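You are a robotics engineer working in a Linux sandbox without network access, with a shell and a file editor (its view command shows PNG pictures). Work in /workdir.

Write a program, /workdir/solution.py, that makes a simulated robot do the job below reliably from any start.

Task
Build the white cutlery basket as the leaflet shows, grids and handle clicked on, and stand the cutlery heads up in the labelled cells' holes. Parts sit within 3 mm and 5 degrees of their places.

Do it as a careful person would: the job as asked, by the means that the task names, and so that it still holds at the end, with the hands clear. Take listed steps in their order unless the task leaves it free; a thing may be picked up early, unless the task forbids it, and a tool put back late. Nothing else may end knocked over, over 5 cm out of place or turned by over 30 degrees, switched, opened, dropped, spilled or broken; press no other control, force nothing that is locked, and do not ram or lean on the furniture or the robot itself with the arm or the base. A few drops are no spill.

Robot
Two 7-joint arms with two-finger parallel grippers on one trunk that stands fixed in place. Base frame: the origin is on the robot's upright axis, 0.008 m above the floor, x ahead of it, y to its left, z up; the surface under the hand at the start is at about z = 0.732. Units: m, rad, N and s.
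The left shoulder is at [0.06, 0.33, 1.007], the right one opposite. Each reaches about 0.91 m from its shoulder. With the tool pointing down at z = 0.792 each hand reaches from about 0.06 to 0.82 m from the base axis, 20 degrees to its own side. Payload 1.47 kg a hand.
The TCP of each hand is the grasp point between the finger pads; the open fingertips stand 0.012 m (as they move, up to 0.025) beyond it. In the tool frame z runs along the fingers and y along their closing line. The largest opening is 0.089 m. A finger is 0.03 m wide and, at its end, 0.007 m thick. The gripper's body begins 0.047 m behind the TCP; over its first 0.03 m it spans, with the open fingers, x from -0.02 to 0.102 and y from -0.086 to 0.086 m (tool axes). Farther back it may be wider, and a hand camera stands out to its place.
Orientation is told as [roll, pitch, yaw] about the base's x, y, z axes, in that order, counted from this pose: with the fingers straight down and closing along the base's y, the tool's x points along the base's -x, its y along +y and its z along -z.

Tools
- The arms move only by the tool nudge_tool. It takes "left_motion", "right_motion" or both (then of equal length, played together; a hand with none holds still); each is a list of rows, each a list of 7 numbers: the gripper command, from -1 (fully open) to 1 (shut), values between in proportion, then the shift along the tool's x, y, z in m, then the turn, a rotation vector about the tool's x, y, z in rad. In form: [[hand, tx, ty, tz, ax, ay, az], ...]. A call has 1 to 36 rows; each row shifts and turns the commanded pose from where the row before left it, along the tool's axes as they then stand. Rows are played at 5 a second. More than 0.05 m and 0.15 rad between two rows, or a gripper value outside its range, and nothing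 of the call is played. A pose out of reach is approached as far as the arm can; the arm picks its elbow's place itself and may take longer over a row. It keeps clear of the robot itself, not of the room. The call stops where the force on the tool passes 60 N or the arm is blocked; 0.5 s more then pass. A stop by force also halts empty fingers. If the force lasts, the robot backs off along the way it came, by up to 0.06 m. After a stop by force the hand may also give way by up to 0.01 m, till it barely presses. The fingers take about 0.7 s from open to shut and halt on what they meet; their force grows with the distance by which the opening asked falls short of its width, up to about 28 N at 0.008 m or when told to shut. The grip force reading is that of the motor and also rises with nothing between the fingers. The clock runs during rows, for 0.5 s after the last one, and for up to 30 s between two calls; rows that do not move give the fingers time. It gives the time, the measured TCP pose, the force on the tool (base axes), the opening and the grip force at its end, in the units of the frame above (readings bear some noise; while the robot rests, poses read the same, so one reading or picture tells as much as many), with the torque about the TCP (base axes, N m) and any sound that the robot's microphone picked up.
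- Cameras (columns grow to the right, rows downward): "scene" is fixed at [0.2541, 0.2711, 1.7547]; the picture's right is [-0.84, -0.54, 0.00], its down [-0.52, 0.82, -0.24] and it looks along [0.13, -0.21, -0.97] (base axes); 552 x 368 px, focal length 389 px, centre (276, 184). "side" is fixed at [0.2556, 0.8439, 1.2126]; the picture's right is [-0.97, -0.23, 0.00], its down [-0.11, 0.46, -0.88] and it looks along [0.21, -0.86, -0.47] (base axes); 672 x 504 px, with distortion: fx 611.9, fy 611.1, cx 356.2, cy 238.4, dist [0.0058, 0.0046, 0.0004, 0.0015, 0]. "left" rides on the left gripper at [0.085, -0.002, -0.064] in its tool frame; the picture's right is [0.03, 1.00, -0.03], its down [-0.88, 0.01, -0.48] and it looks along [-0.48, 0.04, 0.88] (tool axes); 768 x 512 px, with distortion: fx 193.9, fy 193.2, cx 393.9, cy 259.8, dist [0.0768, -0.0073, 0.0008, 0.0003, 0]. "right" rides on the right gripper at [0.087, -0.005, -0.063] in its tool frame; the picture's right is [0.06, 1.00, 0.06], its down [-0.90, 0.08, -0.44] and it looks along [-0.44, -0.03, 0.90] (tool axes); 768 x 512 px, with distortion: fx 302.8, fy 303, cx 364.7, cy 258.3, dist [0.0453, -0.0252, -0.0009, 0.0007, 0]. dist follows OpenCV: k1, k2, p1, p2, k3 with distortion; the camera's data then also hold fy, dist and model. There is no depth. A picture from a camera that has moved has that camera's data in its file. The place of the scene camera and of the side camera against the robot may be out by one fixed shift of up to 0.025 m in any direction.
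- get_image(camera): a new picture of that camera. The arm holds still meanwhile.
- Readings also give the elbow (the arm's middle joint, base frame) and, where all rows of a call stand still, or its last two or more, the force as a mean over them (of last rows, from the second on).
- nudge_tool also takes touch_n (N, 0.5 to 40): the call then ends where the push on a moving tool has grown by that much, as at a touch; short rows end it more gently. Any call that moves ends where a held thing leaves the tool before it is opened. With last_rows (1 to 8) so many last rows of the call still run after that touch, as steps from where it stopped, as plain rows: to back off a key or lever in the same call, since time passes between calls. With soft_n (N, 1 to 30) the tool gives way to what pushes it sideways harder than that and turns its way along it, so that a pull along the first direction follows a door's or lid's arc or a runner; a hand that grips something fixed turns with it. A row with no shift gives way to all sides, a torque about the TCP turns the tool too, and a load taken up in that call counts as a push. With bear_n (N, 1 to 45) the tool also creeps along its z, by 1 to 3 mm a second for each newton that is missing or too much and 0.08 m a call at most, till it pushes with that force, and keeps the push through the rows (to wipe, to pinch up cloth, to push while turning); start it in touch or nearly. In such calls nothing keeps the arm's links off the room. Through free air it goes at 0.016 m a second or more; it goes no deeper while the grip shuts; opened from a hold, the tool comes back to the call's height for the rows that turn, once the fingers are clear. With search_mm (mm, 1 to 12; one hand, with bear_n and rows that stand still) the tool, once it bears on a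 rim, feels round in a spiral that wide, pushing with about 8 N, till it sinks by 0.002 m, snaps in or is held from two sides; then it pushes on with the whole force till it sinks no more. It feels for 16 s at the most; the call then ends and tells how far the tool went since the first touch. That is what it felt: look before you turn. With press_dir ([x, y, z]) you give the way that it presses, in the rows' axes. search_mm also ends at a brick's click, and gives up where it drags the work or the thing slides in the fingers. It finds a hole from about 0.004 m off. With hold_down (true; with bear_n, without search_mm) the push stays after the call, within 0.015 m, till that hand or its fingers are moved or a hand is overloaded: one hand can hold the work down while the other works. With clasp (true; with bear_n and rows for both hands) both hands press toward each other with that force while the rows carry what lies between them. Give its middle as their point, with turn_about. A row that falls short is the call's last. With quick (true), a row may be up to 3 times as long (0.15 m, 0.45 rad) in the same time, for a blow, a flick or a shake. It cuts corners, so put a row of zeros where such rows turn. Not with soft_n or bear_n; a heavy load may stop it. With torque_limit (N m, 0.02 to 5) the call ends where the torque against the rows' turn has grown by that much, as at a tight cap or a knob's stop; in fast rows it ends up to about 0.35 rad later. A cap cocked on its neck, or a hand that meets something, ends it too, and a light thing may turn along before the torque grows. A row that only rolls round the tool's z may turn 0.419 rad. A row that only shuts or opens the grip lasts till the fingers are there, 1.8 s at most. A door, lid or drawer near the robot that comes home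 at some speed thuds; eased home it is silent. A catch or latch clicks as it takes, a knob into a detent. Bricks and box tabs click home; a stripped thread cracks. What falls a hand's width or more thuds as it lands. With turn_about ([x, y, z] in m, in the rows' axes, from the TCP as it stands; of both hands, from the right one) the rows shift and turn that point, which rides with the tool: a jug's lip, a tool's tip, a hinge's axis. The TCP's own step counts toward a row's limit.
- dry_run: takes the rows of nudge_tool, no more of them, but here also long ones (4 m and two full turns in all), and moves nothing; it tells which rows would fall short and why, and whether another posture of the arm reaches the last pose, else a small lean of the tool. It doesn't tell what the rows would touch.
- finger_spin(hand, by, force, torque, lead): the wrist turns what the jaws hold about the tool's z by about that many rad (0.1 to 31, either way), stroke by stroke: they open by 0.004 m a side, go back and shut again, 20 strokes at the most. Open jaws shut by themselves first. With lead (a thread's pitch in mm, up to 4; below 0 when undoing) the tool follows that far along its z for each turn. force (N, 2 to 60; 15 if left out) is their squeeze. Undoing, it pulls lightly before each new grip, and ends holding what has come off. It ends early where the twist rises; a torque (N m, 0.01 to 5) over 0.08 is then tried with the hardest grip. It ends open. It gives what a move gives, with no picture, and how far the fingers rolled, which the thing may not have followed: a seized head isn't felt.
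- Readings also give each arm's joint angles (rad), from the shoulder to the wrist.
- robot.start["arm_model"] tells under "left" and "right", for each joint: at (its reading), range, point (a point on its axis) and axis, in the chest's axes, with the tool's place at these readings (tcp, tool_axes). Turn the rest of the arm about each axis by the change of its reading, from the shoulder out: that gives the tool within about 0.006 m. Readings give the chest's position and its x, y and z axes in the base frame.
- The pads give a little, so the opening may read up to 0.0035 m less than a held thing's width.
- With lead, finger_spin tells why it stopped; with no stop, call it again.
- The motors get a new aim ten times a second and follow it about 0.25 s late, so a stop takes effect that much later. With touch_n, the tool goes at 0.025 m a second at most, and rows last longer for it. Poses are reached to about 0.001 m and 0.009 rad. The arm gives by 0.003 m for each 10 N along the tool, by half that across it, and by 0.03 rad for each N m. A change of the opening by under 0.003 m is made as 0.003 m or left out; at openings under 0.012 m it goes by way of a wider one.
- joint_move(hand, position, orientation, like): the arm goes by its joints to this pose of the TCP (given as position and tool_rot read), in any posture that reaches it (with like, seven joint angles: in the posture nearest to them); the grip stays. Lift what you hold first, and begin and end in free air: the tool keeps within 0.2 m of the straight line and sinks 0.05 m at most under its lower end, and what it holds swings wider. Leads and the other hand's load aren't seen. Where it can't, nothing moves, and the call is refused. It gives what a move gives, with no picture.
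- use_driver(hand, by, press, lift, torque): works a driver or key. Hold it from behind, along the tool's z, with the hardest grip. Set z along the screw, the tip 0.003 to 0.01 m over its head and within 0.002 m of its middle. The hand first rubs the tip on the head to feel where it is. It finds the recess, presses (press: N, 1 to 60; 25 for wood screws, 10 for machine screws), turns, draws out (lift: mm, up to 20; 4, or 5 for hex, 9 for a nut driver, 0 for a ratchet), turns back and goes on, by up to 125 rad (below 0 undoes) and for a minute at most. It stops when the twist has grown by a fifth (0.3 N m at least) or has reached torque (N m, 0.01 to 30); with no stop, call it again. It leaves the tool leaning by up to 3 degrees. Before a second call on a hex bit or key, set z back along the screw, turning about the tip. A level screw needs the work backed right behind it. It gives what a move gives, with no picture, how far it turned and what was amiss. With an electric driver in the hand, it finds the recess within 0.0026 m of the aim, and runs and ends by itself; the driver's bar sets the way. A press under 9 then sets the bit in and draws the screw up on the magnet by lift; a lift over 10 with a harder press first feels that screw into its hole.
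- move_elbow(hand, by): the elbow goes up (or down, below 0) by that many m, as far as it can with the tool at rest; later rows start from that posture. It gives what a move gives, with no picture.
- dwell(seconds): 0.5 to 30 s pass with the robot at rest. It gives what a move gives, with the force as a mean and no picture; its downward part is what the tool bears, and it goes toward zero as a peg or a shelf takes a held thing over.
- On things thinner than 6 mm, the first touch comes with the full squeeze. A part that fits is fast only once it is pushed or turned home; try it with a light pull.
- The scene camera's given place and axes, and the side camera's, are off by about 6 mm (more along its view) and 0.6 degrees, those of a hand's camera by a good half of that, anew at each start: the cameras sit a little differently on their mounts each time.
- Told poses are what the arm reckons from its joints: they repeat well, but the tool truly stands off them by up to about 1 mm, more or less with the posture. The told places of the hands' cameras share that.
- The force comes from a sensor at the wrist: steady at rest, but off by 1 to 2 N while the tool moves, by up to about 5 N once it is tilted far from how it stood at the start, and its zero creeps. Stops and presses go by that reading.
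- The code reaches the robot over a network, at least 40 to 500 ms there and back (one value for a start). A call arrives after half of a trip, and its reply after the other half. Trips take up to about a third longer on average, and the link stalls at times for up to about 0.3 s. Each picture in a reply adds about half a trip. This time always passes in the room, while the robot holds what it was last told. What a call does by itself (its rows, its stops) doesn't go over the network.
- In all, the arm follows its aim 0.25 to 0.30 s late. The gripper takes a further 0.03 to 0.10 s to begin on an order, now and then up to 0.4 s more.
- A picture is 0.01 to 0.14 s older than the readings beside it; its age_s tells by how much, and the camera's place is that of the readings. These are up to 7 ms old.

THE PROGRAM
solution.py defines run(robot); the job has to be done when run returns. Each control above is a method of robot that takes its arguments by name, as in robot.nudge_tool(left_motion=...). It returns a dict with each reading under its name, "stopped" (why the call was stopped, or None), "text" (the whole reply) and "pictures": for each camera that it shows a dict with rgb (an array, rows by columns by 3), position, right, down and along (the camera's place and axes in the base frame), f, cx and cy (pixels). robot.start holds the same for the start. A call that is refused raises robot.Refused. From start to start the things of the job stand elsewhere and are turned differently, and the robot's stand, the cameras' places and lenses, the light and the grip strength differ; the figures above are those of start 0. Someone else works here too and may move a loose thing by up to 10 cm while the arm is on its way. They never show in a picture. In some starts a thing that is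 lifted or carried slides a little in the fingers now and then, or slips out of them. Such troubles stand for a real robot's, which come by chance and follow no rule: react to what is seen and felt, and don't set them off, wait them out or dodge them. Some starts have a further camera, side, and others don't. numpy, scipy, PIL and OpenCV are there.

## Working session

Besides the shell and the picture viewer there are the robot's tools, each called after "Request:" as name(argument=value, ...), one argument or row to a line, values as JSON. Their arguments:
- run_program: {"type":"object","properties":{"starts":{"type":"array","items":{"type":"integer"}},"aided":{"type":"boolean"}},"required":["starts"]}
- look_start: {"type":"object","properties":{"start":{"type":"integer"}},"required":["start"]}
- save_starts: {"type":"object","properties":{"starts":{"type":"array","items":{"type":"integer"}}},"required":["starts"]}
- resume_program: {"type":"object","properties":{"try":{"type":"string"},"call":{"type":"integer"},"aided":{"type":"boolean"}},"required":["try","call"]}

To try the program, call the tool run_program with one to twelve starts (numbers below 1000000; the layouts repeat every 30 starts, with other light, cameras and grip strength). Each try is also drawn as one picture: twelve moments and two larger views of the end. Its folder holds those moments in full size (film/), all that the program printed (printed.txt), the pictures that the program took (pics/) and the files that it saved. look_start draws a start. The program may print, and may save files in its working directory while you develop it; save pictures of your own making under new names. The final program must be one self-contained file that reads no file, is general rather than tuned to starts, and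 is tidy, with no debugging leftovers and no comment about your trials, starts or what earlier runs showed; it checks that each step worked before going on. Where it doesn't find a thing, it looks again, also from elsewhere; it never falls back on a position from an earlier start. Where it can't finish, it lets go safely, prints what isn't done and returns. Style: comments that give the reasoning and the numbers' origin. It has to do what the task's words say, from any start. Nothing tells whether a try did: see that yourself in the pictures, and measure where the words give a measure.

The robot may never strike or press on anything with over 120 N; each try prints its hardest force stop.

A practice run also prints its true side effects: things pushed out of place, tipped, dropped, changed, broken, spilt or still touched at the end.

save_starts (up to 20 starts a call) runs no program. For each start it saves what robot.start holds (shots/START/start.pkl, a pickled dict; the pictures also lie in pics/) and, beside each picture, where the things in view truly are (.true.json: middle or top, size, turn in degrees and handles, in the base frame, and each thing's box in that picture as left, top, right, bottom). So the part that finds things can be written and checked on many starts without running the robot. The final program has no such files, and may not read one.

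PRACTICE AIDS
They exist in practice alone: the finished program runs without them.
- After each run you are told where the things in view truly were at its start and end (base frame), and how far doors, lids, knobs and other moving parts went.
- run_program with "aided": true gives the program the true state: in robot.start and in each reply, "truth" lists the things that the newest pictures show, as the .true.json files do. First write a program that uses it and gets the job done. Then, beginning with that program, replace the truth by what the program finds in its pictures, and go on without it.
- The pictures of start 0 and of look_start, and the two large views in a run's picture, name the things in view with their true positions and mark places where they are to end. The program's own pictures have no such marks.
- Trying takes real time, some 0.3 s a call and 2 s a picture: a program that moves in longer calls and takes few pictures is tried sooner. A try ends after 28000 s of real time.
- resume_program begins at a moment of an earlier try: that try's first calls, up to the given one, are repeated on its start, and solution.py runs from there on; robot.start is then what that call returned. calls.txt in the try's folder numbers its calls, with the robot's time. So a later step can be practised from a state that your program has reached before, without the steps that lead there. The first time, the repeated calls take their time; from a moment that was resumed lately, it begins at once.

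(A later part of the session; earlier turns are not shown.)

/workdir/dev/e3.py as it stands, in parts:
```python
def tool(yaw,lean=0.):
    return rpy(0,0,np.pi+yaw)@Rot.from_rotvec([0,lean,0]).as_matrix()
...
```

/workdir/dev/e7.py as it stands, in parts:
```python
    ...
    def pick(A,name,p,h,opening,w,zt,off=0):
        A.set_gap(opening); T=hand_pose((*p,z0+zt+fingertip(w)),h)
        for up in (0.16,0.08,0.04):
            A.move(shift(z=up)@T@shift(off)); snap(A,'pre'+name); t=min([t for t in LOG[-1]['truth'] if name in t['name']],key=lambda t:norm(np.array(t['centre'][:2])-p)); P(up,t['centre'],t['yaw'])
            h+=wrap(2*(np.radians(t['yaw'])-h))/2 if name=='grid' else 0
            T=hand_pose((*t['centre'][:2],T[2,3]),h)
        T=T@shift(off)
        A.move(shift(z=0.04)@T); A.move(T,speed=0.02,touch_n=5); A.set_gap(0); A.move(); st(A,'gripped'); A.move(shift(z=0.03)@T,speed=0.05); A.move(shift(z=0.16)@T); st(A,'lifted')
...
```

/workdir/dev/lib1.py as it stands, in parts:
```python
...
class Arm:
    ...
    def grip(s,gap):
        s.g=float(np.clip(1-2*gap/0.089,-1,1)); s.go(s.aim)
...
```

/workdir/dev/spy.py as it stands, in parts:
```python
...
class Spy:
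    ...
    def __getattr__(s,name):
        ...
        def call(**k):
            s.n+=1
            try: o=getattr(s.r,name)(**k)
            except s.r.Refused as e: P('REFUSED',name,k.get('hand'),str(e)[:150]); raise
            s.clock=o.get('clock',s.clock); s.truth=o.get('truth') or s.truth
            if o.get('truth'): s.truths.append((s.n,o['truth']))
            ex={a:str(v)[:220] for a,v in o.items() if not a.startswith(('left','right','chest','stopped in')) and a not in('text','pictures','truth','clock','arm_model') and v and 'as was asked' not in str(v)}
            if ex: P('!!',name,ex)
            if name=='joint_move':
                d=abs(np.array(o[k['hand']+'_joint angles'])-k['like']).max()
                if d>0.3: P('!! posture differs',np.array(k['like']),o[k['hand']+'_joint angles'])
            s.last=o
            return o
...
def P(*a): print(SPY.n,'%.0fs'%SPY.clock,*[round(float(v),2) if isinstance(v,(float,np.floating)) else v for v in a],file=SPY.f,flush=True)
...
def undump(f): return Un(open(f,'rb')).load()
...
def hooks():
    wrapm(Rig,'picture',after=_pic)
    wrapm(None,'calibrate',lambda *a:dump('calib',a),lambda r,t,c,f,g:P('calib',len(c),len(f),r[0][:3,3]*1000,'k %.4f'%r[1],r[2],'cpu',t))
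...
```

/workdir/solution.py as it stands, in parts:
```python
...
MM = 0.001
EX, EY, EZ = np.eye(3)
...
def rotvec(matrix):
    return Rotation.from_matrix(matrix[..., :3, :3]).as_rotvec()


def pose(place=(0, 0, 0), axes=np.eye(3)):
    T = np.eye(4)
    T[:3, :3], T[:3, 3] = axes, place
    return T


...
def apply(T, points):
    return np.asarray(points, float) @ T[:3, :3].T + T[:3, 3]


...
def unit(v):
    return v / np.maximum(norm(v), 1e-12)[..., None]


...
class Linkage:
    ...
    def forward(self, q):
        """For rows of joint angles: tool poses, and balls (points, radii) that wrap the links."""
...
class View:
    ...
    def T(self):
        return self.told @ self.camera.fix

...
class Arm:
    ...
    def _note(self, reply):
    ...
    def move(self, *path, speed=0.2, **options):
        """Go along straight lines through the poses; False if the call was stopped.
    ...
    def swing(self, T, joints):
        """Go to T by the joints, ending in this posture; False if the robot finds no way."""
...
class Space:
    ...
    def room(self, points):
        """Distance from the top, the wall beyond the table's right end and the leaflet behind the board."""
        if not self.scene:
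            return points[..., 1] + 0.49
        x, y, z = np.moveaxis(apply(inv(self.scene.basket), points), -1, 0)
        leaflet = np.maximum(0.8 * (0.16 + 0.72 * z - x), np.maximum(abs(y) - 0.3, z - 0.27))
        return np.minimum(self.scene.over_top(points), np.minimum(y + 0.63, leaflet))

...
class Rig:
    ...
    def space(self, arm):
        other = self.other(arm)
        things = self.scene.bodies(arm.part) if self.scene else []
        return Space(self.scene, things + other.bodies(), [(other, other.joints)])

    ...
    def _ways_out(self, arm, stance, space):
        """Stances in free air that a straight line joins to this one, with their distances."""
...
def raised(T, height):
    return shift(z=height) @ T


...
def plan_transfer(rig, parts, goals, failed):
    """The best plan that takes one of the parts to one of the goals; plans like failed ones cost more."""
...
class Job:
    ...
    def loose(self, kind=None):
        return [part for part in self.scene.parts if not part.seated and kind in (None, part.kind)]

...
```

```bash
cd /workdir && cat runs/020*/trace.txt | cut -c1-330; grep -v "reg\|gauge\|steer\|lower\|let_go\|press\|fetched\|heard\| post" runs/019_start12/trace.txt | cut -c1-190 | tail -n 50 | uniq -f2 -c
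```

```text
      1 220 361s  insert [ 0.53 -0.63  0.27] r[-0.5  0.3  0.1] F[-0.3 -0.3 -0.4] gap60.3 True
      1 222 361s PLAN handle left cost 0.21 at [ 55.1 236.6  -0.2] tilt0 yaw61 open 39.06 to [31.8  0.  44.4] tilt0 yaw4 h 0.0 cpu 0.25
      1 252 409s  insert [ 0.62 -0.68  1.32] r[-0.4 -0.7 -0.2] F[-0.3 -0.3  0. ] gap21.3 True
      1 254 409s PLAN fork right cost 0.2 at [-141.5 -161.7   17.2] tilt90 yaw-176 open 26.87 to [  0.  102.    3.6] tilt0 yaw-176 h 39.0 cpu 3.2
      1 283 462s  insert [ 0.37  0.   38.7 ] r[0.  0.1 0. ] F[ 1.1  0.  -0.9] gap20.4 False
      1 285 462s PLAN fork right cost 0.24 at [-141.  -267.8   17.1] tilt90 yaw-176 open 20.87 to [-0.  62.   3.6] tilt0 yaw-176 h 36.0 cpu 3.72
      1 310 512s  insert [ 0.38 -0.64 38.55] r[-0.1  0.1 -0.2] F[ 0.4 -0.3 -1. ] gap20.4 False
      1 312 512s PLAN spoon right cost 0.0 at [-140.9 -303.4   17.3] tilt90 yaw-176 open 26.87 to [ 0.  20.   3.6] tilt0 yaw-176 h 39.0 cpu 2.08
      1 338 563s  insert [-0.29  0.04 39.25] r[-0.1  0.   0. ] F[ 0.7 -0.5 -0.7] gap21.3 False
      1 340 563s PLAN spoon right cost 0.0 at [-141.1 -197.8   17. ] tilt90 yaw-176 open 26.87 to [ -0.  -20.    3.6] tilt0 yaw-176 h 39.0 cpu 1.31
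      1 369 616s  insert [-0.24 -1.03 38.85] r[-0.3  0.  -0.1] F[ 0.4 -0.2 -0.6] gap21.3 False
      1 371 616s PLAN teaspoon right cost 0.12 at [-141.1 -233.    16.6] tilt90 yaw-176 open 38.87 to [ -0.  -62.    3.6] tilt0 yaw-176 h 39.0 cpu 1.87
      1 397 666s  insert [ 0.19 -0.18 39.58] r[-0.2 -0.2 -0. ] F[ 0.8 -0.4 -0.5] gap21.3 False
      1 399 666s PLAN teaspoon right cost 0.12 at [-141.7 -338.2   17.2] tilt90 yaw-176 open 38.87 to [  -0.  -102.     3.6] tilt0 yaw-176 h 39.0 cpu 1.98
      6 414 694s REFUSED joint_move right it found no way there; nothing moved
      1 424 701s  park left
      6 428 708s REFUSED joint_move right it found no way there; nothing moved
      1 437 714s TROUBLE no free way for the right hand yellow 90:80/94:90; yellow 90:80/94:91/94:88;
      6 439 716s REFUSED joint_move right it found no way there; nothing moved
      1 449 724s TROUBLE no free way for the right hand yellow 90:80/94:90; yellow 90:80/94:91/94:88;
      6 451 726s REFUSED joint_move right it found no way there; nothing moved
      1 461 734s TROUBLE no free way for the right hand yellow 90:80/94:90; yellow 90:80/94:91/94:88;
      1 461 734s TROUBLE the teaspoon has slid too far in the fingers yellow 90:80/94:90; yellow 90:80/94:91/94:88;
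      1 467 758s TROUBLE the hand caught on the teaspoon yellow 90:80/94:90; yellow 90:80/94:91/94:88;
      1 483 779s search 4 {'teaspoon': 1} -> 12 cpu 1.42
      1 483 779s PLAN teaspoon right cost 1.14 at [-173.2 -336.8   16.2] tilt88 yaw-175 open 20.87 to [  -0.  -102.     3.6] tilt0 yaw-176 h 36.0 cpu 0.62
      1 510 829s  insert [-0.21 -0.08 35.58] r[0.2 0.2 0.1] F[ 0.9 -0.2 -0.9] gap20.4 False
      1 512 829s  park left
      1 514 834s  park right
      1 517 840s end 74.25cat: 'runs/020*/trace.txt': No such file or directory
```

Request:
resume_program(
  try="019_start12",
  call=493,
  aided=true,
)

```text
start 12: the program crashed; ended at 889 s after 34 calls; force stops 0; side effects: none; picture: runs/020_start12/film.png
truly, at the start (base frame, m): grey divider middle [0.583, 0.19, 0.778], turned -86.0 degrees; grey divider middle [0.571, 0.145, 0.778], turned -86.0 degrees; blue fork middle [0.595, -0.182, 0.758], turned -86.0 degrees; blue fork middle [0.602, -0.287, 0.758], turned -86.0 degrees; red spoon middle [0.603, -0.323, 0.758], turned -86.0 degrees; red spoon middle [0.596, -0.217, 0.758], turned -86.0 degrees; yellow teaspoon middle [0.584, -0.253, 0.758], turned -86.0 degrees; yellow teaspoon middle [0.591, -0.359, 0.758], turned -86.0 degrees; teal grid middle [0.462, 0.025, 0.75], turned -99.0 degrees; teal grid middle [0.452, 0.297, 0.75], turned -52.0 degrees; teal grid middle [0.584, 0.333, 0.75], turned 124.0 degrees; teal handle middle [0.674, 0.223, 0.789], turned 151.0 degrees
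truly, at the end (base frame, m): grey divider middle [0.631, 0.024, 0.782], turned -86.0 degrees; grey divider middle [0.636, -0.058, 0.782], turned 94.0 degrees; blue fork middle [0.628, 0.084, 0.834], turned -86.0 degrees; blue fork middle [0.631, 0.045, 0.834], turned -86.0 degrees; red spoon middle [0.632, 0.003, 0.832], turned -86.0 degrees; red spoon middle [0.635, -0.036, 0.832], turned -89.0 degrees; yellow teaspoon middle [0.638, -0.079, 0.818], turned -87.0 degrees; yellow teaspoon middle [0.64, -0.118, 0.818], turned -87.0 degrees; teal grid middle [0.638, -0.099, 0.823], turned 93.0 degrees; teal grid middle [0.633, -0.017, 0.823], turned -86.0 degrees; teal grid middle [0.628, 0.065, 0.823], turned 93.0 degrees; teal handle middle [0.665, -0.015, 0.834], turned 94.0 degrees; white cutlery basket middle [0.64, -0.016, 0.781], turned -86.0 degrees; cutlery basket board middle [0.596, -0.019, 0.746], turned -86.0 degrees; basket leaflet middle [0.929, -0.011, 0.863], turned -95.0 degrees
Traceback (most recent call last):
  File "solution.py", line 1973, in run
    sp=Space(S,S.bodies(p)); (c,pick),g=min(((x,g) for g in k.grips for x in [plan_pick(sp,arm,p,np.eye(4),g)] if x),key=lambda q:q[0][0])
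                                        ~~~^^^^^^^^^^^^^^^^^^^^^^^^^^^^^^^^^^^^^^^^^^^^^^^^^^^^^^^^^^^^^^^^^^^^^^^^^^^^^^^^^^^^^^^^^^^^^^^
ValueError: min() iterable argument is empty
```

```bash
cd /workdir && cat runs/020*/trace.txt | cut -c1-330
```

```text
12 855s fork left 31.88 True 2.7 [-0.5 -0.4  0.6] -108.0/0[-1.  0.] -108.0/0[-1.  0.] -86.0/0[-0. -1.] -86.0/0[-0. -1.] -86.0/0[-0. -1.]
23 870s fork left 31.88 True 2.7 [-0.7 -0.2  0.6] -83.0/0[ 0. -0.] -83.0/0[ 0. -0.] -86.0/0[ 0. -0.] -86.0/2[-3. -0.] -86.0/2[-3. -0.]
34 889s spoon left 31.88 True 5.1 [-0.4 -0.4  0.2] -91.0/0[-2. -0.] -91.0/0[-2. -0.] -86.0/0[-2. -0.] -86.0/0[-2. -0.] -86.0/0[-2. -0.]
```

```bash
cd /workdir && cat > dev/e11.py <<'EOF'
def run(robot):
    global SPY
    SPY=Spy(robot); hooks()
    job=undump('/workdir/runs/019_start12/st/399_job.pkl'); S=job.scene; rig=job.rig; seat=job.seats[-1]
    plan=plan_transfer(rig,job.loose(seat.kind),seat.goals,[])
    r=SPY.dwell(seconds=0.5)
    for a in rig.arms: a.part=None; a._note(r); a.aim=a.tool; a.asked_gap=a.gap
    a=rig.right; a.asked_gap=0; a.part=plan.pick.part; a.held=inv(plan.grip.T); a.width=0.011
    sp=rig.space(a); P('at',a.joints,a.tool[:3,3],r['right_elbow'],sp.room(a.linkage.forward(a.joints)[1][0]))
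    ends=sorted(rig._ways_out(a,plan.put.stance,sp),key=lambda s:s.cost)
    for e in ends[:3]: P('end',e.joints,e.T[:3,3],e.cost)
    e=ends[0]; q0=a.joints.copy(); T0=a.tool
    for s in (1,0.9,0.75,0.5,0.25,0.1):
        q=q0+s*(e.joints-q0); T=a.linkage.forward(q)[0][0]
        line=T0[:3,3]+s*(e.T-T0)[:3,3]
        ok=a.swing(T,q); P(s,ok,T[:3,3],T[:3,3]-line,a.joints)
        if ok: break
    P('rest',a.swing(e.T,e.joints),a.joints)
EOF
cat src/*.py dev/spy.py dev/e11.py > solution.py; grep -v "reg\|gauge\|steer\|lower\|let_go\|press\|heard\| post" runs/019_start9/trace.txt | cut -c1-190 | uniq -f2 -c | head -60
```

```text
      1 30 41s  park right
      1 57 80s  park left
      1 59 85s calib 8 10 [736.74  74.97 754.34] k 1.0354 0.97 cpu 9.34
      1 59 85s search 18 {'grid': 3, 'handle': 1, 'fork': 2, 'spoon': 2, 'teaspoon': 2, 'divider': 2} -> 11 cpu 14.44
      1 59 85s PLAN divider left cost 0.21 at [-50.1 203.8   0.1] tilt0 yaw-154 open 32.14 to [ 0.  43.8  3.8] tilt0 yaw-169 h 0.0 cpu 0.11
      1 68 123s TROUBLE the hand met something on its way to the divider teal 96:204; teal 90:67;
      1 83 143s search 4 {'divider': 2} -> 12 cpu 1.92
      1 83 143s PLAN divider left cost 0.21 at [-39.9 178.    0.1] tilt2 yaw-169 open 10.14 to [ 0.  43.8  3.8] tilt0 yaw11 h 0.0 cpu 1.26
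      1 95 165s fetched gap 3.9/4.1 g 86:71 [ 0.3 -0.8 -0.2]; t 94:146 ; t 92:99 ; t 93:93 ; g 85:75 ; g 80:72 [ 0.1 -0.2 -0. ]; t 92:155 ; t 89:129 ; t 91:90 ; g 84:72 ; g 78:72 [-0.  -0.1 -0.2];
      1 107 189s  insert [0.46 0.31 0.11] r[ 0.3 -0.1 -0. ] F[ 0.1 -0.1  0. ] gap14.0 True
      1 109 189s PLAN divider left cost 0.42 at [-50.5 203.    0.1] tilt0 yaw-154 open 32.14 to [ -0.  -43.8   3.8] tilt0 yaw-169 h 0.0 cpu 0.17
      1 122 212s fetched gap 3.9/4.1 g 84:45 [ 0.4 -0.9 -0. ]; t  ; t 96:207 ; t 87:169 ; t 93:124 ; g 78:49 [-0.2 -0.1 -0.1]; t  ; t 97:232 ; t 90:218 ; t 95:114 ; g 74:68 [-0.3  0.3 -0.2];
      1 134 235s  insert [0.18 0.44 0.63] r[-0.  -0.2  0.2] F[ 0.3 -0.1  0.1] gap14.0 True
      1 136 235s PLAN grid left cost 0.0 at [ -3.5 370.3  -0.4] tilt0 yaw62 open 81.43 to [ 0.  87.5 77.8] tilt0 yaw11 h 0.0 cpu 0.12
      1 149 258s fetched gap 53.6/53.4 t 94:130 [ 0.6  0.5 -0.4]; t 87:109 ; t 93:136 ; t 93:177 [-0.  -0.5 -0.3]; t 95:98 ; t 90:49 ; t 95:203 [-0.  -0.  -0.1];
      1 175 301s  insert [ 0.66 -0.51 -1.73] r[-0.8 -2.   0. ] F[ 0.4 -0.1 -0.2] gap64.0 True
      1 177 301s PLAN grid left cost 0.63 at [-174.7   41.1   -0.5] tilt0 yaw-163 open 81.43 to [ 0.   0.  77.8] tilt0 yaw-169 h 0.0 cpu 0.69
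      1 177 301s  park right
      1 191 330s fetched gap 53.6/53.4 t 94:127 [-0.2 -0.1 -0.4]; t 93:154 [ 0.3  0.1 -0.6]; t 96:128 [ 0.1  0.  -0.2];
      1 212 366s  insert [ 0.13  0.44 -0.81] r[1.  0.4 0.1] F[ 0.1 -0.4  0.1] gap63.7 True
      1 214 366s PLAN grid left cost 0.94 at [-155.8  385.5    0.1] tilt17 yaw-103 open 81.43 to [  0.  -87.5  77.8] tilt0 yaw11 h 0.0 cpu 1.0
      1 226 393s fetched gap 53.3/53.4 t 95:106 [ 0.8  1.  -0.5]; t 94:154 [-0.2 -0.2 -1. ]; t 95:119 [ 0.  -0.1 -0.4];
      4 249 436s !! nudge_tool {'stops so far': '1'}
      1 252 442s  insert [ 1.8  -1.12 -0.58] r[-1.5 -1.3  0.2] F[ 0.1 -0.5  0. ] gap63.2 True
      1 254 442s PLAN handle left cost 0.84 at [ 62.2 297.2  -0.3] tilt0 yaw-30 open 39.8 to [34.   0.  47.4] tilt0 yaw-169 h 0.0 cpu 0.31
      1 255 444s !! nudge_tool {'stops so far': '1'}
      1 256 447s !! joint_move {'stops so far': '1'}
      1 257 448s !! dwell {'stops so far': '1'}
      1 258 450s !! joint_move {'stops so far': '1'}
      1 259 451s !! dwell {'stops so far': '1'}
      5 260 452s !! nudge_tool {'stops so far': '1'}
      1 267 464s fetched gap 12.0/11.8 t 84:151 [ 0.7 -0.2 -0. ]; t 91:128 [-0.1  0.3  0.1]; t 86:134 [-0.2 -0.1 -0.2];
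      1 268 467s !! nudge_tool {'stops so far': '1'}
      1 269 467s REFUSED joint_move left it found no way there; nothing moved
      1 270 469s !! nudge_tool {'stops so far': '1'}
      1 271 469s REFUSED joint_move left it found no way there; nothing moved
      1 272 470s !! nudge_tool {'stops so far': '1'}
      1 273 470s REFUSED joint_move left it found no way there; nothing moved
      1 274 472s !! nudge_tool {'stops so far': '1'}
      2 275 472s REFUSED joint_move left it found no way there; nothing moved
      1 277 475s !! nudge_tool {'stops so far': '1'}
      1 278 475s REFUSED joint_move left it found no way there; nothing moved
      1 278 475s  park right
      1 279 478s !! joint_move {'stops so far': '1'}
      1 280 479s !! dwell {'stops so far': '1'}
      2 281 479s REFUSED joint_move left it found no way there; nothing moved
      1 283 482s !! nudge_tool {'stops so far': '1'}
      1 284 482s REFUSED joint_move left it found no way there; nothing moved
      1 285 484s !! nudge_tool {'stops so far': '1'}
      1 286 484s REFUSED joint_move left it found no way there; nothing moved
      1 287 485s !! nudge_tool {'stops so far': '1'}
      1 288 485s REFUSED joint_move left it found no way there; nothing moved
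      1 289 487s !! nudge_tool {'stops so far': '1'}
      1 290 487s REFUSED joint_move left it found no way there; nothing moved
      1 290 487s TROUBLE no free way for the left hand teal 85:149/91:128; teal 89:146/93:128/86:134;
      1 291 489s !! nudge_tool {'stops so far': '1'}
      2 292 489s REFUSED joint_move left it found no way there; nothing moved
      1 294 492s !! nudge_tool {'stops so far': '1'}
      1 295 492s REFUSED joint_move left it found no way there; nothing moved
      1 296 493s !! nudge_tool {'stops so far': '1'}
```

Request:
resume_program(
  try="019_start12",
  call=413,
)

```text
start 12: the program ran to its end; ended at 707 s after 7 calls; force stops 0; side effects: cb teaspoon1 is still touched; picture: runs/021_start12/film.png
truly, at the start (base frame, m): grey divider middle [0.583, 0.19, 0.778], turned -86.0 degrees; grey divider middle [0.571, 0.145, 0.778], turned -86.0 degrees; blue fork middle [0.595, -0.182, 0.758], turned -86.0 degrees; blue fork middle [0.602, -0.287, 0.758], turned -86.0 degrees; red spoon middle [0.603, -0.323, 0.758], turned -86.0 degrees; red spoon middle [0.596, -0.217, 0.758], turned -86.0 degrees; yellow teaspoon middle [0.584, -0.253, 0.758], turned -86.0 degrees; yellow teaspoon middle [0.591, -0.359, 0.758], turned -86.0 degrees; teal grid middle [0.462, 0.025, 0.75], turned -99.0 degrees; teal grid middle [0.452, 0.297, 0.75], turned -52.0 degrees; teal grid middle [0.584, 0.333, 0.75], turned 124.0 degrees; teal handle middle [0.674, 0.223, 0.789], turned 151.0 degrees
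truly, at the end (base frame, m): grey divider middle [0.632, 0.024, 0.782], turned -86.0 degrees; grey divider middle [0.637, -0.058, 0.782], turned 94.0 degrees; blue fork middle [0.628, 0.085, 0.834], turned -108.0 degrees; blue fork middle [0.632, 0.045, 0.834], turned -82.0 degrees; red spoon middle [0.634, 0.003, 0.832], turned -91.0 degrees; red spoon middle [0.637, -0.036, 0.832], turned -89.0 degrees; yellow teaspoon middle [0.639, -0.079, 0.818], turned -87.0 degrees; yellow teaspoon middle [0.642, -0.118, 0.966], turned -83.0 degrees; teal grid middle [0.64, -0.099, 0.823], turned 94.0 degrees; teal grid middle [0.635, -0.017, 0.823], turned -86.0 degrees; teal grid middle [0.629, 0.065, 0.823], turned 94.0 degrees; teal handle middle [0.666, -0.015, 0.834], turned 94.0 degrees; white cutlery basket middle [0.642, -0.016, 0.781], turned -86.0 degrees; cutlery basket board middle [0.597, -0.019, 0.746], turned -86.0 degrees; basket leaflet middle [0.929, -0.011, 0.863], turned -95.0 degrees
```

```bash
cd /workdir && cat runs/021*/trace.txt | cut -c1-330
```

```text
1 697s at [ 0.86  0.6  -1.11  1.7   0.46  1.31  2.71] [ 0.59 -0.36  0.92] [0.2158, -0.2219, 1.2361] [0.45 0.37 0.35 0.38 0.34 0.39 0.3  0.3 ]
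1 697s end [ 0.48  0.18 -0.01  2.31 -2.6   0.86 -0.32] [ 0.63 -0.12  0.96] 0.0
1 697s end [ 0.34  0.09  0.12  2.29 -2.56  0.77 -0.4 ] [ 0.63 -0.12  1.  ] 0.04
1 697s end [ 0.39  0.08  0.13  2.44 -2.55  0.91 -0.34] [ 0.59 -0.12  0.96] 0.04
2 697s REFUSED joint_move right it found no way there; nothing moved
2 697s 1 False [ 0.63 -0.12  0.96] [-0. -0. -0.] [ 0.86  0.6  -1.11  1.7   0.46  1.31  2.71]
3 697s REFUSED joint_move right it found no way there; nothing moved
3 697s 0.9 False [ 0.65 -0.2   0.96] [ 0.03 -0.05  0.  ] [ 0.86  0.6  -1.11  1.7   0.46  1.31  2.71]
5 704s 0.75 True [ 0.66 -0.31  0.95] [ 0.04 -0.13  0.  ] [ 0.61  0.29 -0.32  2.15 -1.83  0.97  0.43]
7 707s rest True [ 0.51  0.18 -0.03  2.31 -2.59  0.86 -0.32]
```

```bash
cd /workdir && awk '$1>=150 && $1<=253' runs/019_start9/trace.txt | grep -v "stops so" | cut -c1-420; awk '$1>=300' runs/019_start9/trace.txt | grep -v "stops so\|REFUSED" | cut -c1-200 | head -24
```

```text
155 265s  reg 61:60/89:242 [-0.12  0.32  0.07] [-0.4  0.2 -0.2] [ 0.4 -0.2  0.1]
155 265s gauge [ 0.48 -1.04 19.45] r[-0.5 -0.1  0. ] F[ 0.2 -0.2 -0.2] gap53.3 slid [-0.4 -0.1  6. ] [-0.1 -0.4 -0. ] 90:167/88:97 1 cpu 0.15
156 267s  steer [-0.56 -0.01 15.74] r[-0.1  0.2  0.1] F[ 0.4 -0.1 -0.4] gap53.3 
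158 274s  lower [ 0.11 -0.04  0.64] r[-0.  -0.1  0.1] F[ 0.4 -0.2  0.3] gap53.3 False
159 275s  lower [ 0.01 -0.02  0.64] r[-0.  -0.1  0.1] F[0.2 0.  0. ] gap53.3 True
171 293s !! nudge_tool {'heard': 'snap'}
172 295s  press 3.5[-1.  0.  4.] 3.5[-1.  0.  8.] 3.4[-2.  1. 11.] 3.4[-1.  0. 14.] 3.3[-1.  0. 18.] 3.2[-2.  1. 21.] 3.1[-2.  1. 24.] 3.3[-2.  1. 27.] 3.4[-1.  0. 31.] 3.1[-1. -0. 33.] 2.6[ 1. -0. 35.] 1.1[-0.  0. 37.]* 1.3[ 0. -0.  1.]*
175 301s  let_go [ 0.66 -0.51 -1.73] r[-0.8 -2.   0. ] F[ 0.4 -0.1 -0.2] gap64.0 
175 301s  insert [ 0.66 -0.51 -1.73] r[-0.8 -2.   0. ] F[ 0.4 -0.1 -0.2] gap64.0 True
177 301s PLAN grid left cost 0.63 at [-174.7   41.1   -0.5] tilt0 yaw-163 open 81.43 to [ 0.   0.  77.8] tilt0 yaw-169 h 0.0 cpu 0.69
177 301s  park right
183 317s  post True [ 38. 114. 193.] cpu 0.29
191 330s fetched gap 53.6/53.4 t 94:127 [-0.2 -0.1 -0.4]; t 93:154 [ 0.3  0.1 -0.6]; t 96:128 [ 0.1  0.  -0.2];
197 338s  reg 95:159/94:154 [-0.01 -0.1   0.06] [-0.2  0.3  0. ] [ 0.2 -0.3 -0.1]
197 338s gauge [-0.07 -0.19 25.81] r[1.4 0.3 0.5] F[ 0.2 -0.3 -0.1] gap53.6 slid [-0.4  0.4 -0.2] [ 0.4  1.2 -0.2] 85:94/91:130 1 cpu 0.17
198 340s  steer [-0.31  0.3  15.24] r[-0.   0.1  0. ] F[ 0.  -0.4 -0.1] gap53.6 
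200 347s  lower [0.51 0.08 0.75] r[0.1 0.  0.1] F[ 0.2 -0.3  0.4] gap53.6 True
201 348s  lower [0.39 0.13 0.66] r[0.3 0.  0.1] F[ 0.2 -0.3  1.9] gap53.6 True
208 359s !! nudge_tool {'heard': 'snap'}
209 361s  press 3.4[-1.  1.  5.] 3.3[-2.  0.  8.] 3.2[ 0.  0. 10.] 3.1[ 1. -0. 13.] 3.0[ 1. -0. 16.] 2.8[-1.  0. 19.] 2.1[-0. -0. 21.]* 2.2[ 1. -0.  1.]*
212 366s  let_go [ 0.13  0.44 -0.81] r[1.  0.4 0.1] F[ 0.1 -0.4  0.1] gap63.7 
212 366s  insert [ 0.13  0.44 -0.81] r[1.  0.4 0.1] F[ 0.1 -0.4  0.1] gap63.7 True
214 366s PLAN grid left cost 0.94 at [-155.8  385.5    0.1] tilt17 yaw-103 open 81.43 to [  0.  -87.5  77.8] tilt0 yaw11 h 0.0 cpu 1.0
218 378s  post True [ -48. -142.  166.] cpu 0.23
226 393s fetched gap 53.3/53.4 t 95:106 [ 0.8  1.  -0.5]; t 94:154 [-0.2 -0.2 -1. ]; t 95:119 [ 0.  -0.1 -0.4];
232 406s  reg 76:96 [-0.61 -0.47  0.08] [ 0.  0. -0.] [ 0.   0.  -0.1]
232 406s gauge [ 0.7  -0.02 23.69] r[-0.5  0.1  0.2] F[-0.1 -0.5 -0.3] gap53.3 slid [-0.8 -0.3  1.7] [0.  0.4 0.1] 77:89/83:136 1 cpu 0.18
233 408s  steer [ 0.07 -0.26 15.26] r[-0.1 -0.2  0.2] F[-0.3 -0.5  0. ] gap53.3 
235 415s  lower [ 0.51 -0.49  1.56] r[-0.1  0.1  0. ] F[ 1.2 -0.8  2.2] gap53.3 True
236 416s  lower [ 0.95 -0.81  1.28] r[-0.3  0.   0.1] F[ 0.1 -0.3  4.5] gap53.3 True
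249 436s  press 4.2[ 1. -0.  6.] 4.0[-1.  1. 10.] 4.0[ 0. -0. 12.] 3.9[-0.  1. 15.] 3.9[-2.  2. 18.] 3.8[-1.  1. 21.] 3.7[-1.  1. 23.] 3.7[ 0.  0. 26.] 3.7[-1.  1. 29.] 3.6[-1.  0. 31.] 3.4[-1.  0. 34.] 2.4[0. 0. 4.]* 2.4[-1.  0.  4.]*
252 442s  let_go [ 1.8  -1.12 -0.58] r[-1.5 -1.3  0.2] F[ 0.1 -0.5  0. ] gap63.2 
252 442s  insert [ 1.8  -1.12 -0.58] r[-1.5 -1.3  0.2] F[ 0.1 -0.5  0. ] gap63.2 True
301 497s TROUBLE no free way for the left hand teal 85:149/91:128; teal 89:146/93:128/86:134;
310 503s TROUBLE no free way for the left hand teal 85:149/91:128; teal 89:146/93:128/86:134;
321 512s TROUBLE no free way for the left hand teal 85:149/91:128; teal 89:146/93:128/86:134;
328 549s  let_go [ -13.93 -322.01    5.14] r[  0.3   0.1 138.7] F[ 0.5 -0.1  0. ] gap22.1 
343 569s search 4 {'handle': 1} -> 12 cpu 1.68
343 569s PLAN none 1 cpu 0.22
343 569s PLAN handle left cost 3 at [-135.4  341.    12.4] tilt101 yaw-29 open 23.45 to [-129.4    0.     0. ] tilt0 yaw-169 h 0.0 cpu 0.19
347 580s  post True [ 16. 222. 227.] cpu 0.25
355 594s fetched gap 8.1/7.5 t 92:188 [ 0.5  0.  -1.2]; t 88:219 [-0.1  0.  -0. ]; t 92:226 [-0.2  0.1  0.2];
360 613s  lower [ 0.13  0.04 -1.16] r[ 0. -0. -0.] F[ 0.6 -0.6  0.6] gap8.1 False
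363 619s  let_go [ 0.13  0.04 -1.16] r[ 0. -0. -0.] F[ 0.3 -0.6  0.4] gap17.7 
363 619s PLAN handle left cost 0.84 at [-129.5   -0.    -1.2] tilt0 yaw-169 open 39.8 to [34.   0.  47.4] tilt0 yaw-169 h 0.0 cpu 0.29
368 634s  post True [ 81. 126. 200.] cpu 0.19
370 635s TROUBLE the handle is no longer where it was teal 1:79;
374 643s !! posture differs [ 1.1  -0.02 -0.34  2.34 -1.07  0.6   1.6 ] [0.571, -0.023, 0.188, 2.349, -1.073, 0.59, 1.602]
384 656s search 4 {'handle': 1} -> 12 cpu 1.67
384 656s PLAN none 1 cpu 0.05
384 656s PLAN none 1 cpu 0.05
384 656s TROUBLE there is no way to take the handle teal 77:25/75:96/76:125/66:150; teal 85:28/74:98/70:128/80:154;
400 681s search 4 {'handle': 1} -> 11 cpu 4.71
407 696s !! posture differs [ 0.58 -0.02 -1.01  2.33  1.03  0.83 -1.08] [0.024, -0.01, -0.461, 2.327, 1.038, 0.84, -1.082]
413 705s search 4 {'handle': 1} -> 11 cpu 2.88
425 726s search 4 {'handle': 1} -> 11 cpu 2.57
437 746s search 4 {'handle': 1} -> 12 cpu 1.8
```

```bash
cd /workdir && grep "^248 " runs/019_start9/trace.txt | cut -c1-700; grep -h "stopped'" runs/019_start9/trace.txt | cut -c1-260 | head -3;  cat dev/t22.py; cat dev/layouts.py | head -30
```

```text
248 435s !! nudge_tool {'stopped': 'stopped in row 4 (left hand): the arm was blocked; the commanded pose is now the measured one', 'heard': 'snap', 'stops so far': '1'}
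248 435s !! nudge_tool {'stopped': 'stopped in row 4 (left hand): the arm was blocked; the commanded pose is now the measured one', 'heard': 'snap', 'stops so far': '1'}
exec(open('dev/c2.py').read()); sys.path.insert(0,'dev'); from layouts import LAY,basket
class R: pass
def world(s):
    r=R(); r.start=pickle.load(open(f'shots/{s}/start.pkl','rb')); rig=Rig(r); x,y,z,a,k=basket(s); k*=0.982
    T=LAY[s]
    if s==9: T=[t for f in glob.glob('shots/9/pics/*.true.json') for t in json.load(open(f))['things']]; T=list({(t['name'],tuple(t['centre'])):t for t in T}.values()); x,y=.7355+.0075*np.cos(a),.0752+.0075*np.sin(a); z=.755
    S=rig.scene=Scene(pose((x,y,z),rot(EZ*a))@shift(-0.00725*k),k)
    for kind in S.kinds:
        for t in [t for t in T if t['name'].split()[-1]==kind.name][:NUMBERS[kind.name]]:
            S.parts.append(Part(kind,pose(t['centre'],rot(EZ*np.radians(t['yaw']+90)))@(turn(EY,np.pi/2) if kind.head else np.eye(4))@shift(z=-t['size'][2]/2)))
    d,g,h,f,sp,te=S.kinds
    seats=[(d,(0,y,FLOOR)) for y in(SLOT_Y,-SLOT_Y)]+[(g,(0,y,RIM[2]-PLUG)) for y in(CELL_Y,0,-CELL_Y)]+[(h,(SOCKET[0],0,HANDLE_SEAT))]+[(c,(0,y+e,FLOOR)) for c,y in((f,CELL_Y),(sp,0),(te,-CELL_Y)) for e in(HOLE_Y,-HOLE_Y)]
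    return rig,S,seats
if __name__=='__main__' and 'W' not in globals():
  for s in map(int,sys.argv[1:]):
    rig,S,seats=world(s); o=[]; t0=time.time()
    for kind,p in seats:
        G=S.basket@pose(np.array(p)*S.unit); parts=[q for q in S.parts if q.kind is kind and not q.seated]
        if not parts: o.append('--'); continue
        pl=plan_transfer(rig,parts,[Goal(G@t,kind.mouth,kind.guided-MM) for t in kind.twins[:2]],[])
        q=pl.pick.part if pl else parts[0]; q.T=G; q.seated=True
        o.append('%s%s%.1f/%.0f,%.0f h%.0f'%(kind.name[0],pl.arm.name[0].upper(),pl.grip.cost,pl.pick.stance.cost,pl.put.stance.cost,pl.put.height*1000) if pl else kind.name.upper()+'!!')
    print(s,'%.2f'%S.basket[0,3],*o[1:7],*o[-1:],*[x for x in o if '!' in x],'%.0fs'%(time.time()-t0),flush=True)
import pickle,json,glob
import numpy as np
LAY={}
for s in range(30):
    T={}
    for ss in (s,s+30,s+60):
      for f in glob.glob(f'shots/{ss}/pics/*.true.json'):
        for t in json.load(open(f))['things']:
            if not any(k[0]==t['name'] and np.linalg.norm(np.array(k[1])-t['centre'])<0.01 for k in T): T[(t['name'],tuple(t['centre']))]=t
    T=list(T.values())
    if not any(t['name']=='white cutlery basket' for t in T):
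        f=max([t for t in T if 'fork' in t['name']],key=lambda t:t['centre'][1]); k=f['size'][2]/0.181; a=np.radians(f['yaw']+92)
        d=np.array([[np.cos(a),-np.sin(a)],[np.sin(a),np.cos(a)]])@np.array([0.064,0.162])*k
        z=[t for t in T if 'handle' in t['name']][0]['foot_top_z'][0]
        T.append(dict(name='white cutlery basket',centre=[f['centre'][0]+d[0],f['centre'][1]+d[1],z+0.04*k],yaw=f['yaw'],size=[0.251*k,0.065*k,0.08*k],foot_top_z=[z,z+0.0795*k]))
    LAY[s]=T
def basket(s):
    b=[t for t in LAY[s%30] if t['name']=='white cutlery basket'][0]
    return [round(float(v),4) for v in (b['centre'][0],b['centre'][1],b['foot_top_z'][0],np.radians(b['yaw']+90),b['size'][0]/0.251)]
```

```bash
cd /workdir && cat > dev/e11.py <<'EOF'
def run(robot):
    global SPY
    SPY=Spy(robot); hooks()
    S,V,t=undump('/workdir/runs/019_start9/st/232_reg.pkl'); a=t.arm
    a._note(SPY.dwell(seconds=0.5)); a.aim=a.tool; point=a.held[:3,3]; start=apply(a.tool,point); T0=a.tool
    def st(): return 'F%s at%s lag%s r%s'%(a.force,((apply(a.tool,point)-start)*1000).round(1),((a.aim-a.tool)[:3,3]*1000).round(),np.degrees(rotvec(a.tool@inv(T0))).round(1))
    def steps(top):
        for i in range(20):
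            here,push=apply(a.tool,point),a.force
            if push[2]>top: break
            s=st()
            if not a.move(pose((start-here+0.15*MM*push)*[1,1,0]-3*MM*EZ)@a.aim,speed=0.015): P('last',s); break
        P('steps',st())
    steps(50)
    for top,n in ((20,2),(10,15)):
        steps(top)
        d=a.aim[:3,:3].T@unit((a.aim-a.tool)[:3,3])
        for f in (35,45):
            a.move(*[a.aim]*n,bear_n=f,press_dir=d.tolist()); P('bear',f,st(),SPY.last.get('left_mean force'))
        P(SPY.last['text'][-500:].replace('\n','; '))
        a._note(SPY.dwell(seconds=0.5)); P('after',st())
        a.move(*[a.aim]*n,bear_n=45,press_dir=d.tolist(),hold_down=True); P('hold',st())
        a.move(raised(a.aim,0.001)); P('up1',st())
        a.swing(raised(T0,0.0005),a.joints); P('swing',st())
EOF
cat src/*.py dev/spy.py dev/e11.py | sed "s/'truth','clock'/'truth','stops so far','clock'/" > solution.py; sed -i "s/'truth','clock'/'truth','stops so far','clock'/" dev/spy.py
```

```text
(no output)
```

Request:
resume_program(
  try="019_start9",
  call=249,
)

```text
start 9: the program ran to its end; ended at 501 s after 39 calls; force stops 0; side effects: cb basket is still touched; cb grid0 is still touched; picture: runs/022_start9/film.png
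truly, at the start (base frame, m): grey divider middle [0.648, 0.264, 0.794], turned -64.0 degrees; grey divider middle [0.663, 0.242, 0.794], turned -79.0 degrees; blue fork middle [0.718, -0.106, 0.772], turned -79.0 degrees; blue fork middle [0.74, -0.217, 0.772], turned -79.0 degrees; red spoon middle [0.745, -0.254, 0.772], turned -79.0 degrees; red spoon middle [0.724, -0.144, 0.772], turned -79.0 degrees; yellow teaspoon middle [0.716, -0.184, 0.772], turned -79.0 degrees; yellow teaspoon middle [0.73, -0.296, 0.772], turned -79.0 degrees; teal grid middle [0.509, 0.426, 0.762], turned 167.0 degrees; teal grid middle [0.557, 0.081, 0.763], turned 107.0 degrees; teal grid middle [0.662, 0.437, 0.763], turned 152.0 degrees; teal handle middle [0.74, 0.378, 0.805], turned -120.0 degrees
truly, at the end (base frame, m): grey divider middle [0.747, 0.03, 0.798], turned -79.0 degrees; grey divider middle [0.729, 0.116, 0.798], turned 101.0 degrees; blue fork middle [0.718, -0.107, 0.772], turned -79.0 degrees; blue fork middle [0.74, -0.217, 0.772], turned -79.0 degrees; red spoon middle [0.746, -0.255, 0.772], turned -79.0 degrees; red spoon middle [0.724, -0.144, 0.772], turned -79.0 degrees; yellow teaspoon middle [0.716, -0.184, 0.772], turned -79.0 degrees; yellow teaspoon middle [0.73, -0.296, 0.772], turned -79.0 degrees; teal grid middle [0.756, -0.012, 0.842], turned -79.0 degrees; teal grid middle [0.74, 0.074, 0.842], turned 101.0 degrees; teal grid middle [0.723, 0.16, 0.842], turned 101.0 degrees; teal handle middle [0.741, 0.378, 0.805], turned -120.0 degrees; white cutlery basket middle [0.745, 0.075, 0.797], turned -79.0 degrees; cutlery basket board middle [0.698, 0.066, 0.759], turned -79.0 degrees; basket leaflet middle [1.028, 0.118, 0.875], turned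 -77.0 degrees
```

```bash
cd /workdir && cat runs/022*/trace.txt | cut -c1-560
```

```text
14 457s !! nudge_tool {'stopped': 'stopped in row 4 (left hand): the arm was blocked; the commanded pose is now the measured one'}
14 457s last F[-4.8  0.  35.9] at[ 0.5 -0.7 -0.7] lag[ -6.   3. -35.] r[-1.2 -1.2  0.1]
14 457s steps F[-1.4  0.8  3.2] at[ 0.7 -0.8 -0.9] lag[0. 0. 0.] r[-1.4 -1.8 -0. ]
20 466s steps F[-1.7 -1.3 20.1] at[ 0.4 -0.6 -0.9] lag[ -3.   3. -18.] r[-1.9 -2.  -0.1]
21 467s bear 35 F[-3.2 -1.7 33.4] at[ 0.8 -1.1 -1.2] lag[ -3.   3. -18.] r[-2.7 -2.7 -0.1] [-1.87, -1.96, 28.92]
22 469s !! nudge_tool {'stopped': 'stopped in row 4 (left hand): the arm was blocked (hand on something outside); the commanded pose is now the measured one'}
22 469s bear 45 F[-2.6  0.4  3.8] at[ 1.1 -1.2 -1.4] lag[0. 0. 0.] r[-3.3 -3.5 -0.2] [-4.67, -1.78, 40.08]
22 469s ght_moment: [-0.06, 0.05, 0.02]; right_finger_gap: 0.0889; right_gripper_force: 0.2; right_joint angles: [0.307, 0.422, -0.075, 1.826, 1.381, 0.661, -0.684]; right_elbow: [0.221, -0.283, 1.253]; left joints allow a turn about the tool's z of: [2.094, -4.712]; chest position: [-0.0001, 0.0, 1.007]; chest axes: [[1.0, 0.0, 0.0001], [0.0, 1.0, 0.0], [-0.0001, 0.0, 1.0]]; stops so far: 3; stopped in row 4 (left hand): the arm was blocked (hand on something outside); the commanded pose is now the measured one
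23 470s after F[-2.7  0.4  3.9] at[ 1.1 -1.2 -1.4] lag[0. 0. 0.] r[-3.3 -3.5 -0.2]
24 472s hold F[-4.9  0.2 26.2] at[ 1.  -1.2 -1.4] lag[ 0. -0.  0.] r[-4.1 -3.7 -0.3]
25 473s up1 F[-3.5 -0.7 27.5] at[ 0.9 -1.3 -1.5] lag[ 0. -1.  1.] r[-4.3 -3.7 -0.4]
27 475s swing F[ 3.2 -1.4 -1.2] at[ 1.7  0.3 -1.1] lag[-1. -0.  2.] r[-0.3 -0.7  0.3]
32 483s steps F[ 0.9  1.2 12.3] at[ 0.4 -0.3 -1.8] lag[ -3.  -0. -13.] r[ 0.  -1.7  0.3]
33 487s !! nudge_tool {'stopped': 'stopped in row 17 (left hand): the arm was blocked (hand on something outside); the commanded pose is now the measured one'}
33 487s bear 35 F[-1.5  0.9  3.8] at[ 0.1 -0.9 -2.2] lag[0. 0. 0.] r[-1.  -2.2  0.2] [-1.44, 2.65, 32.51]
34 492s !! nudge_tool {'stopped': 'stopped in row 17 (left hand): the arm was blocked (hand on something outside); the commanded pose is now the measured one'}
34 492s bear 45 F[-1.   0.8  3. ] at[ 0.8 -1.7 -4.2] lag[0. 0. 0.] r[-2.3 -4.4  0.5] [-5.2, 5.26, 36.0]
34 492s nt: [-0.04, 0.01, 0.0]; right_finger_gap: 0.0889; right_gripper_force: 0.0; right_joint angles: [0.307, 0.422, -0.075, 1.826, 1.381, 0.661, -0.684]; right_elbow: [0.221, -0.283, 1.253]; left joints allow a turn about the tool's z of: [2.094, -4.712]; chest position: [-0.0002, 0.0, 1.0071]; chest axes: [[1.0, 0.0, 0.0001], [0.0, 1.0, -0.0001], [-0.0001, 0.0001, 1.0]]; stops so far: 5; stopped in row 17 (left hand): the arm was blocked (hand on something outside); the commanded pose is now the measured one
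35 493s after F[-1.6  0.9  3.4] at[ 0.9 -1.7 -4.2] lag[0. 0. 0.] r[-2.3 -4.5  0.5]
36 498s !! nudge_tool {'stopped': 'stopped in row 17 (left hand): the arm was blocked (hand on something outside); the commanded pose is now the measured one'}
36 498s hold F[-2.1  0.3  4.1] at[ 2.1 -2.1 -4.6] lag[0. 0. 0.] r[-3.2 -6.   0.6]
37 499s up1 F[-1.5  1.3  3. ] at[ 2.  -2.2 -4.7] lag[0. 0. 1.] r[-3.2 -6.   0.7]
38 500s !! joint_move {'stopped': 'stopped (left hand): the held thing left the tool; the commanded pose is now the measured one', 'stopped (left hand)': 'the held thing left the tool; the commanded pose is now the measured one'}
39 501s swing F[-0.8  1.6 -1.4] at[ 3.  -0.8 -4. ] lag[0. 0. 0.] r[-0.4 -1.6  0.9]
```

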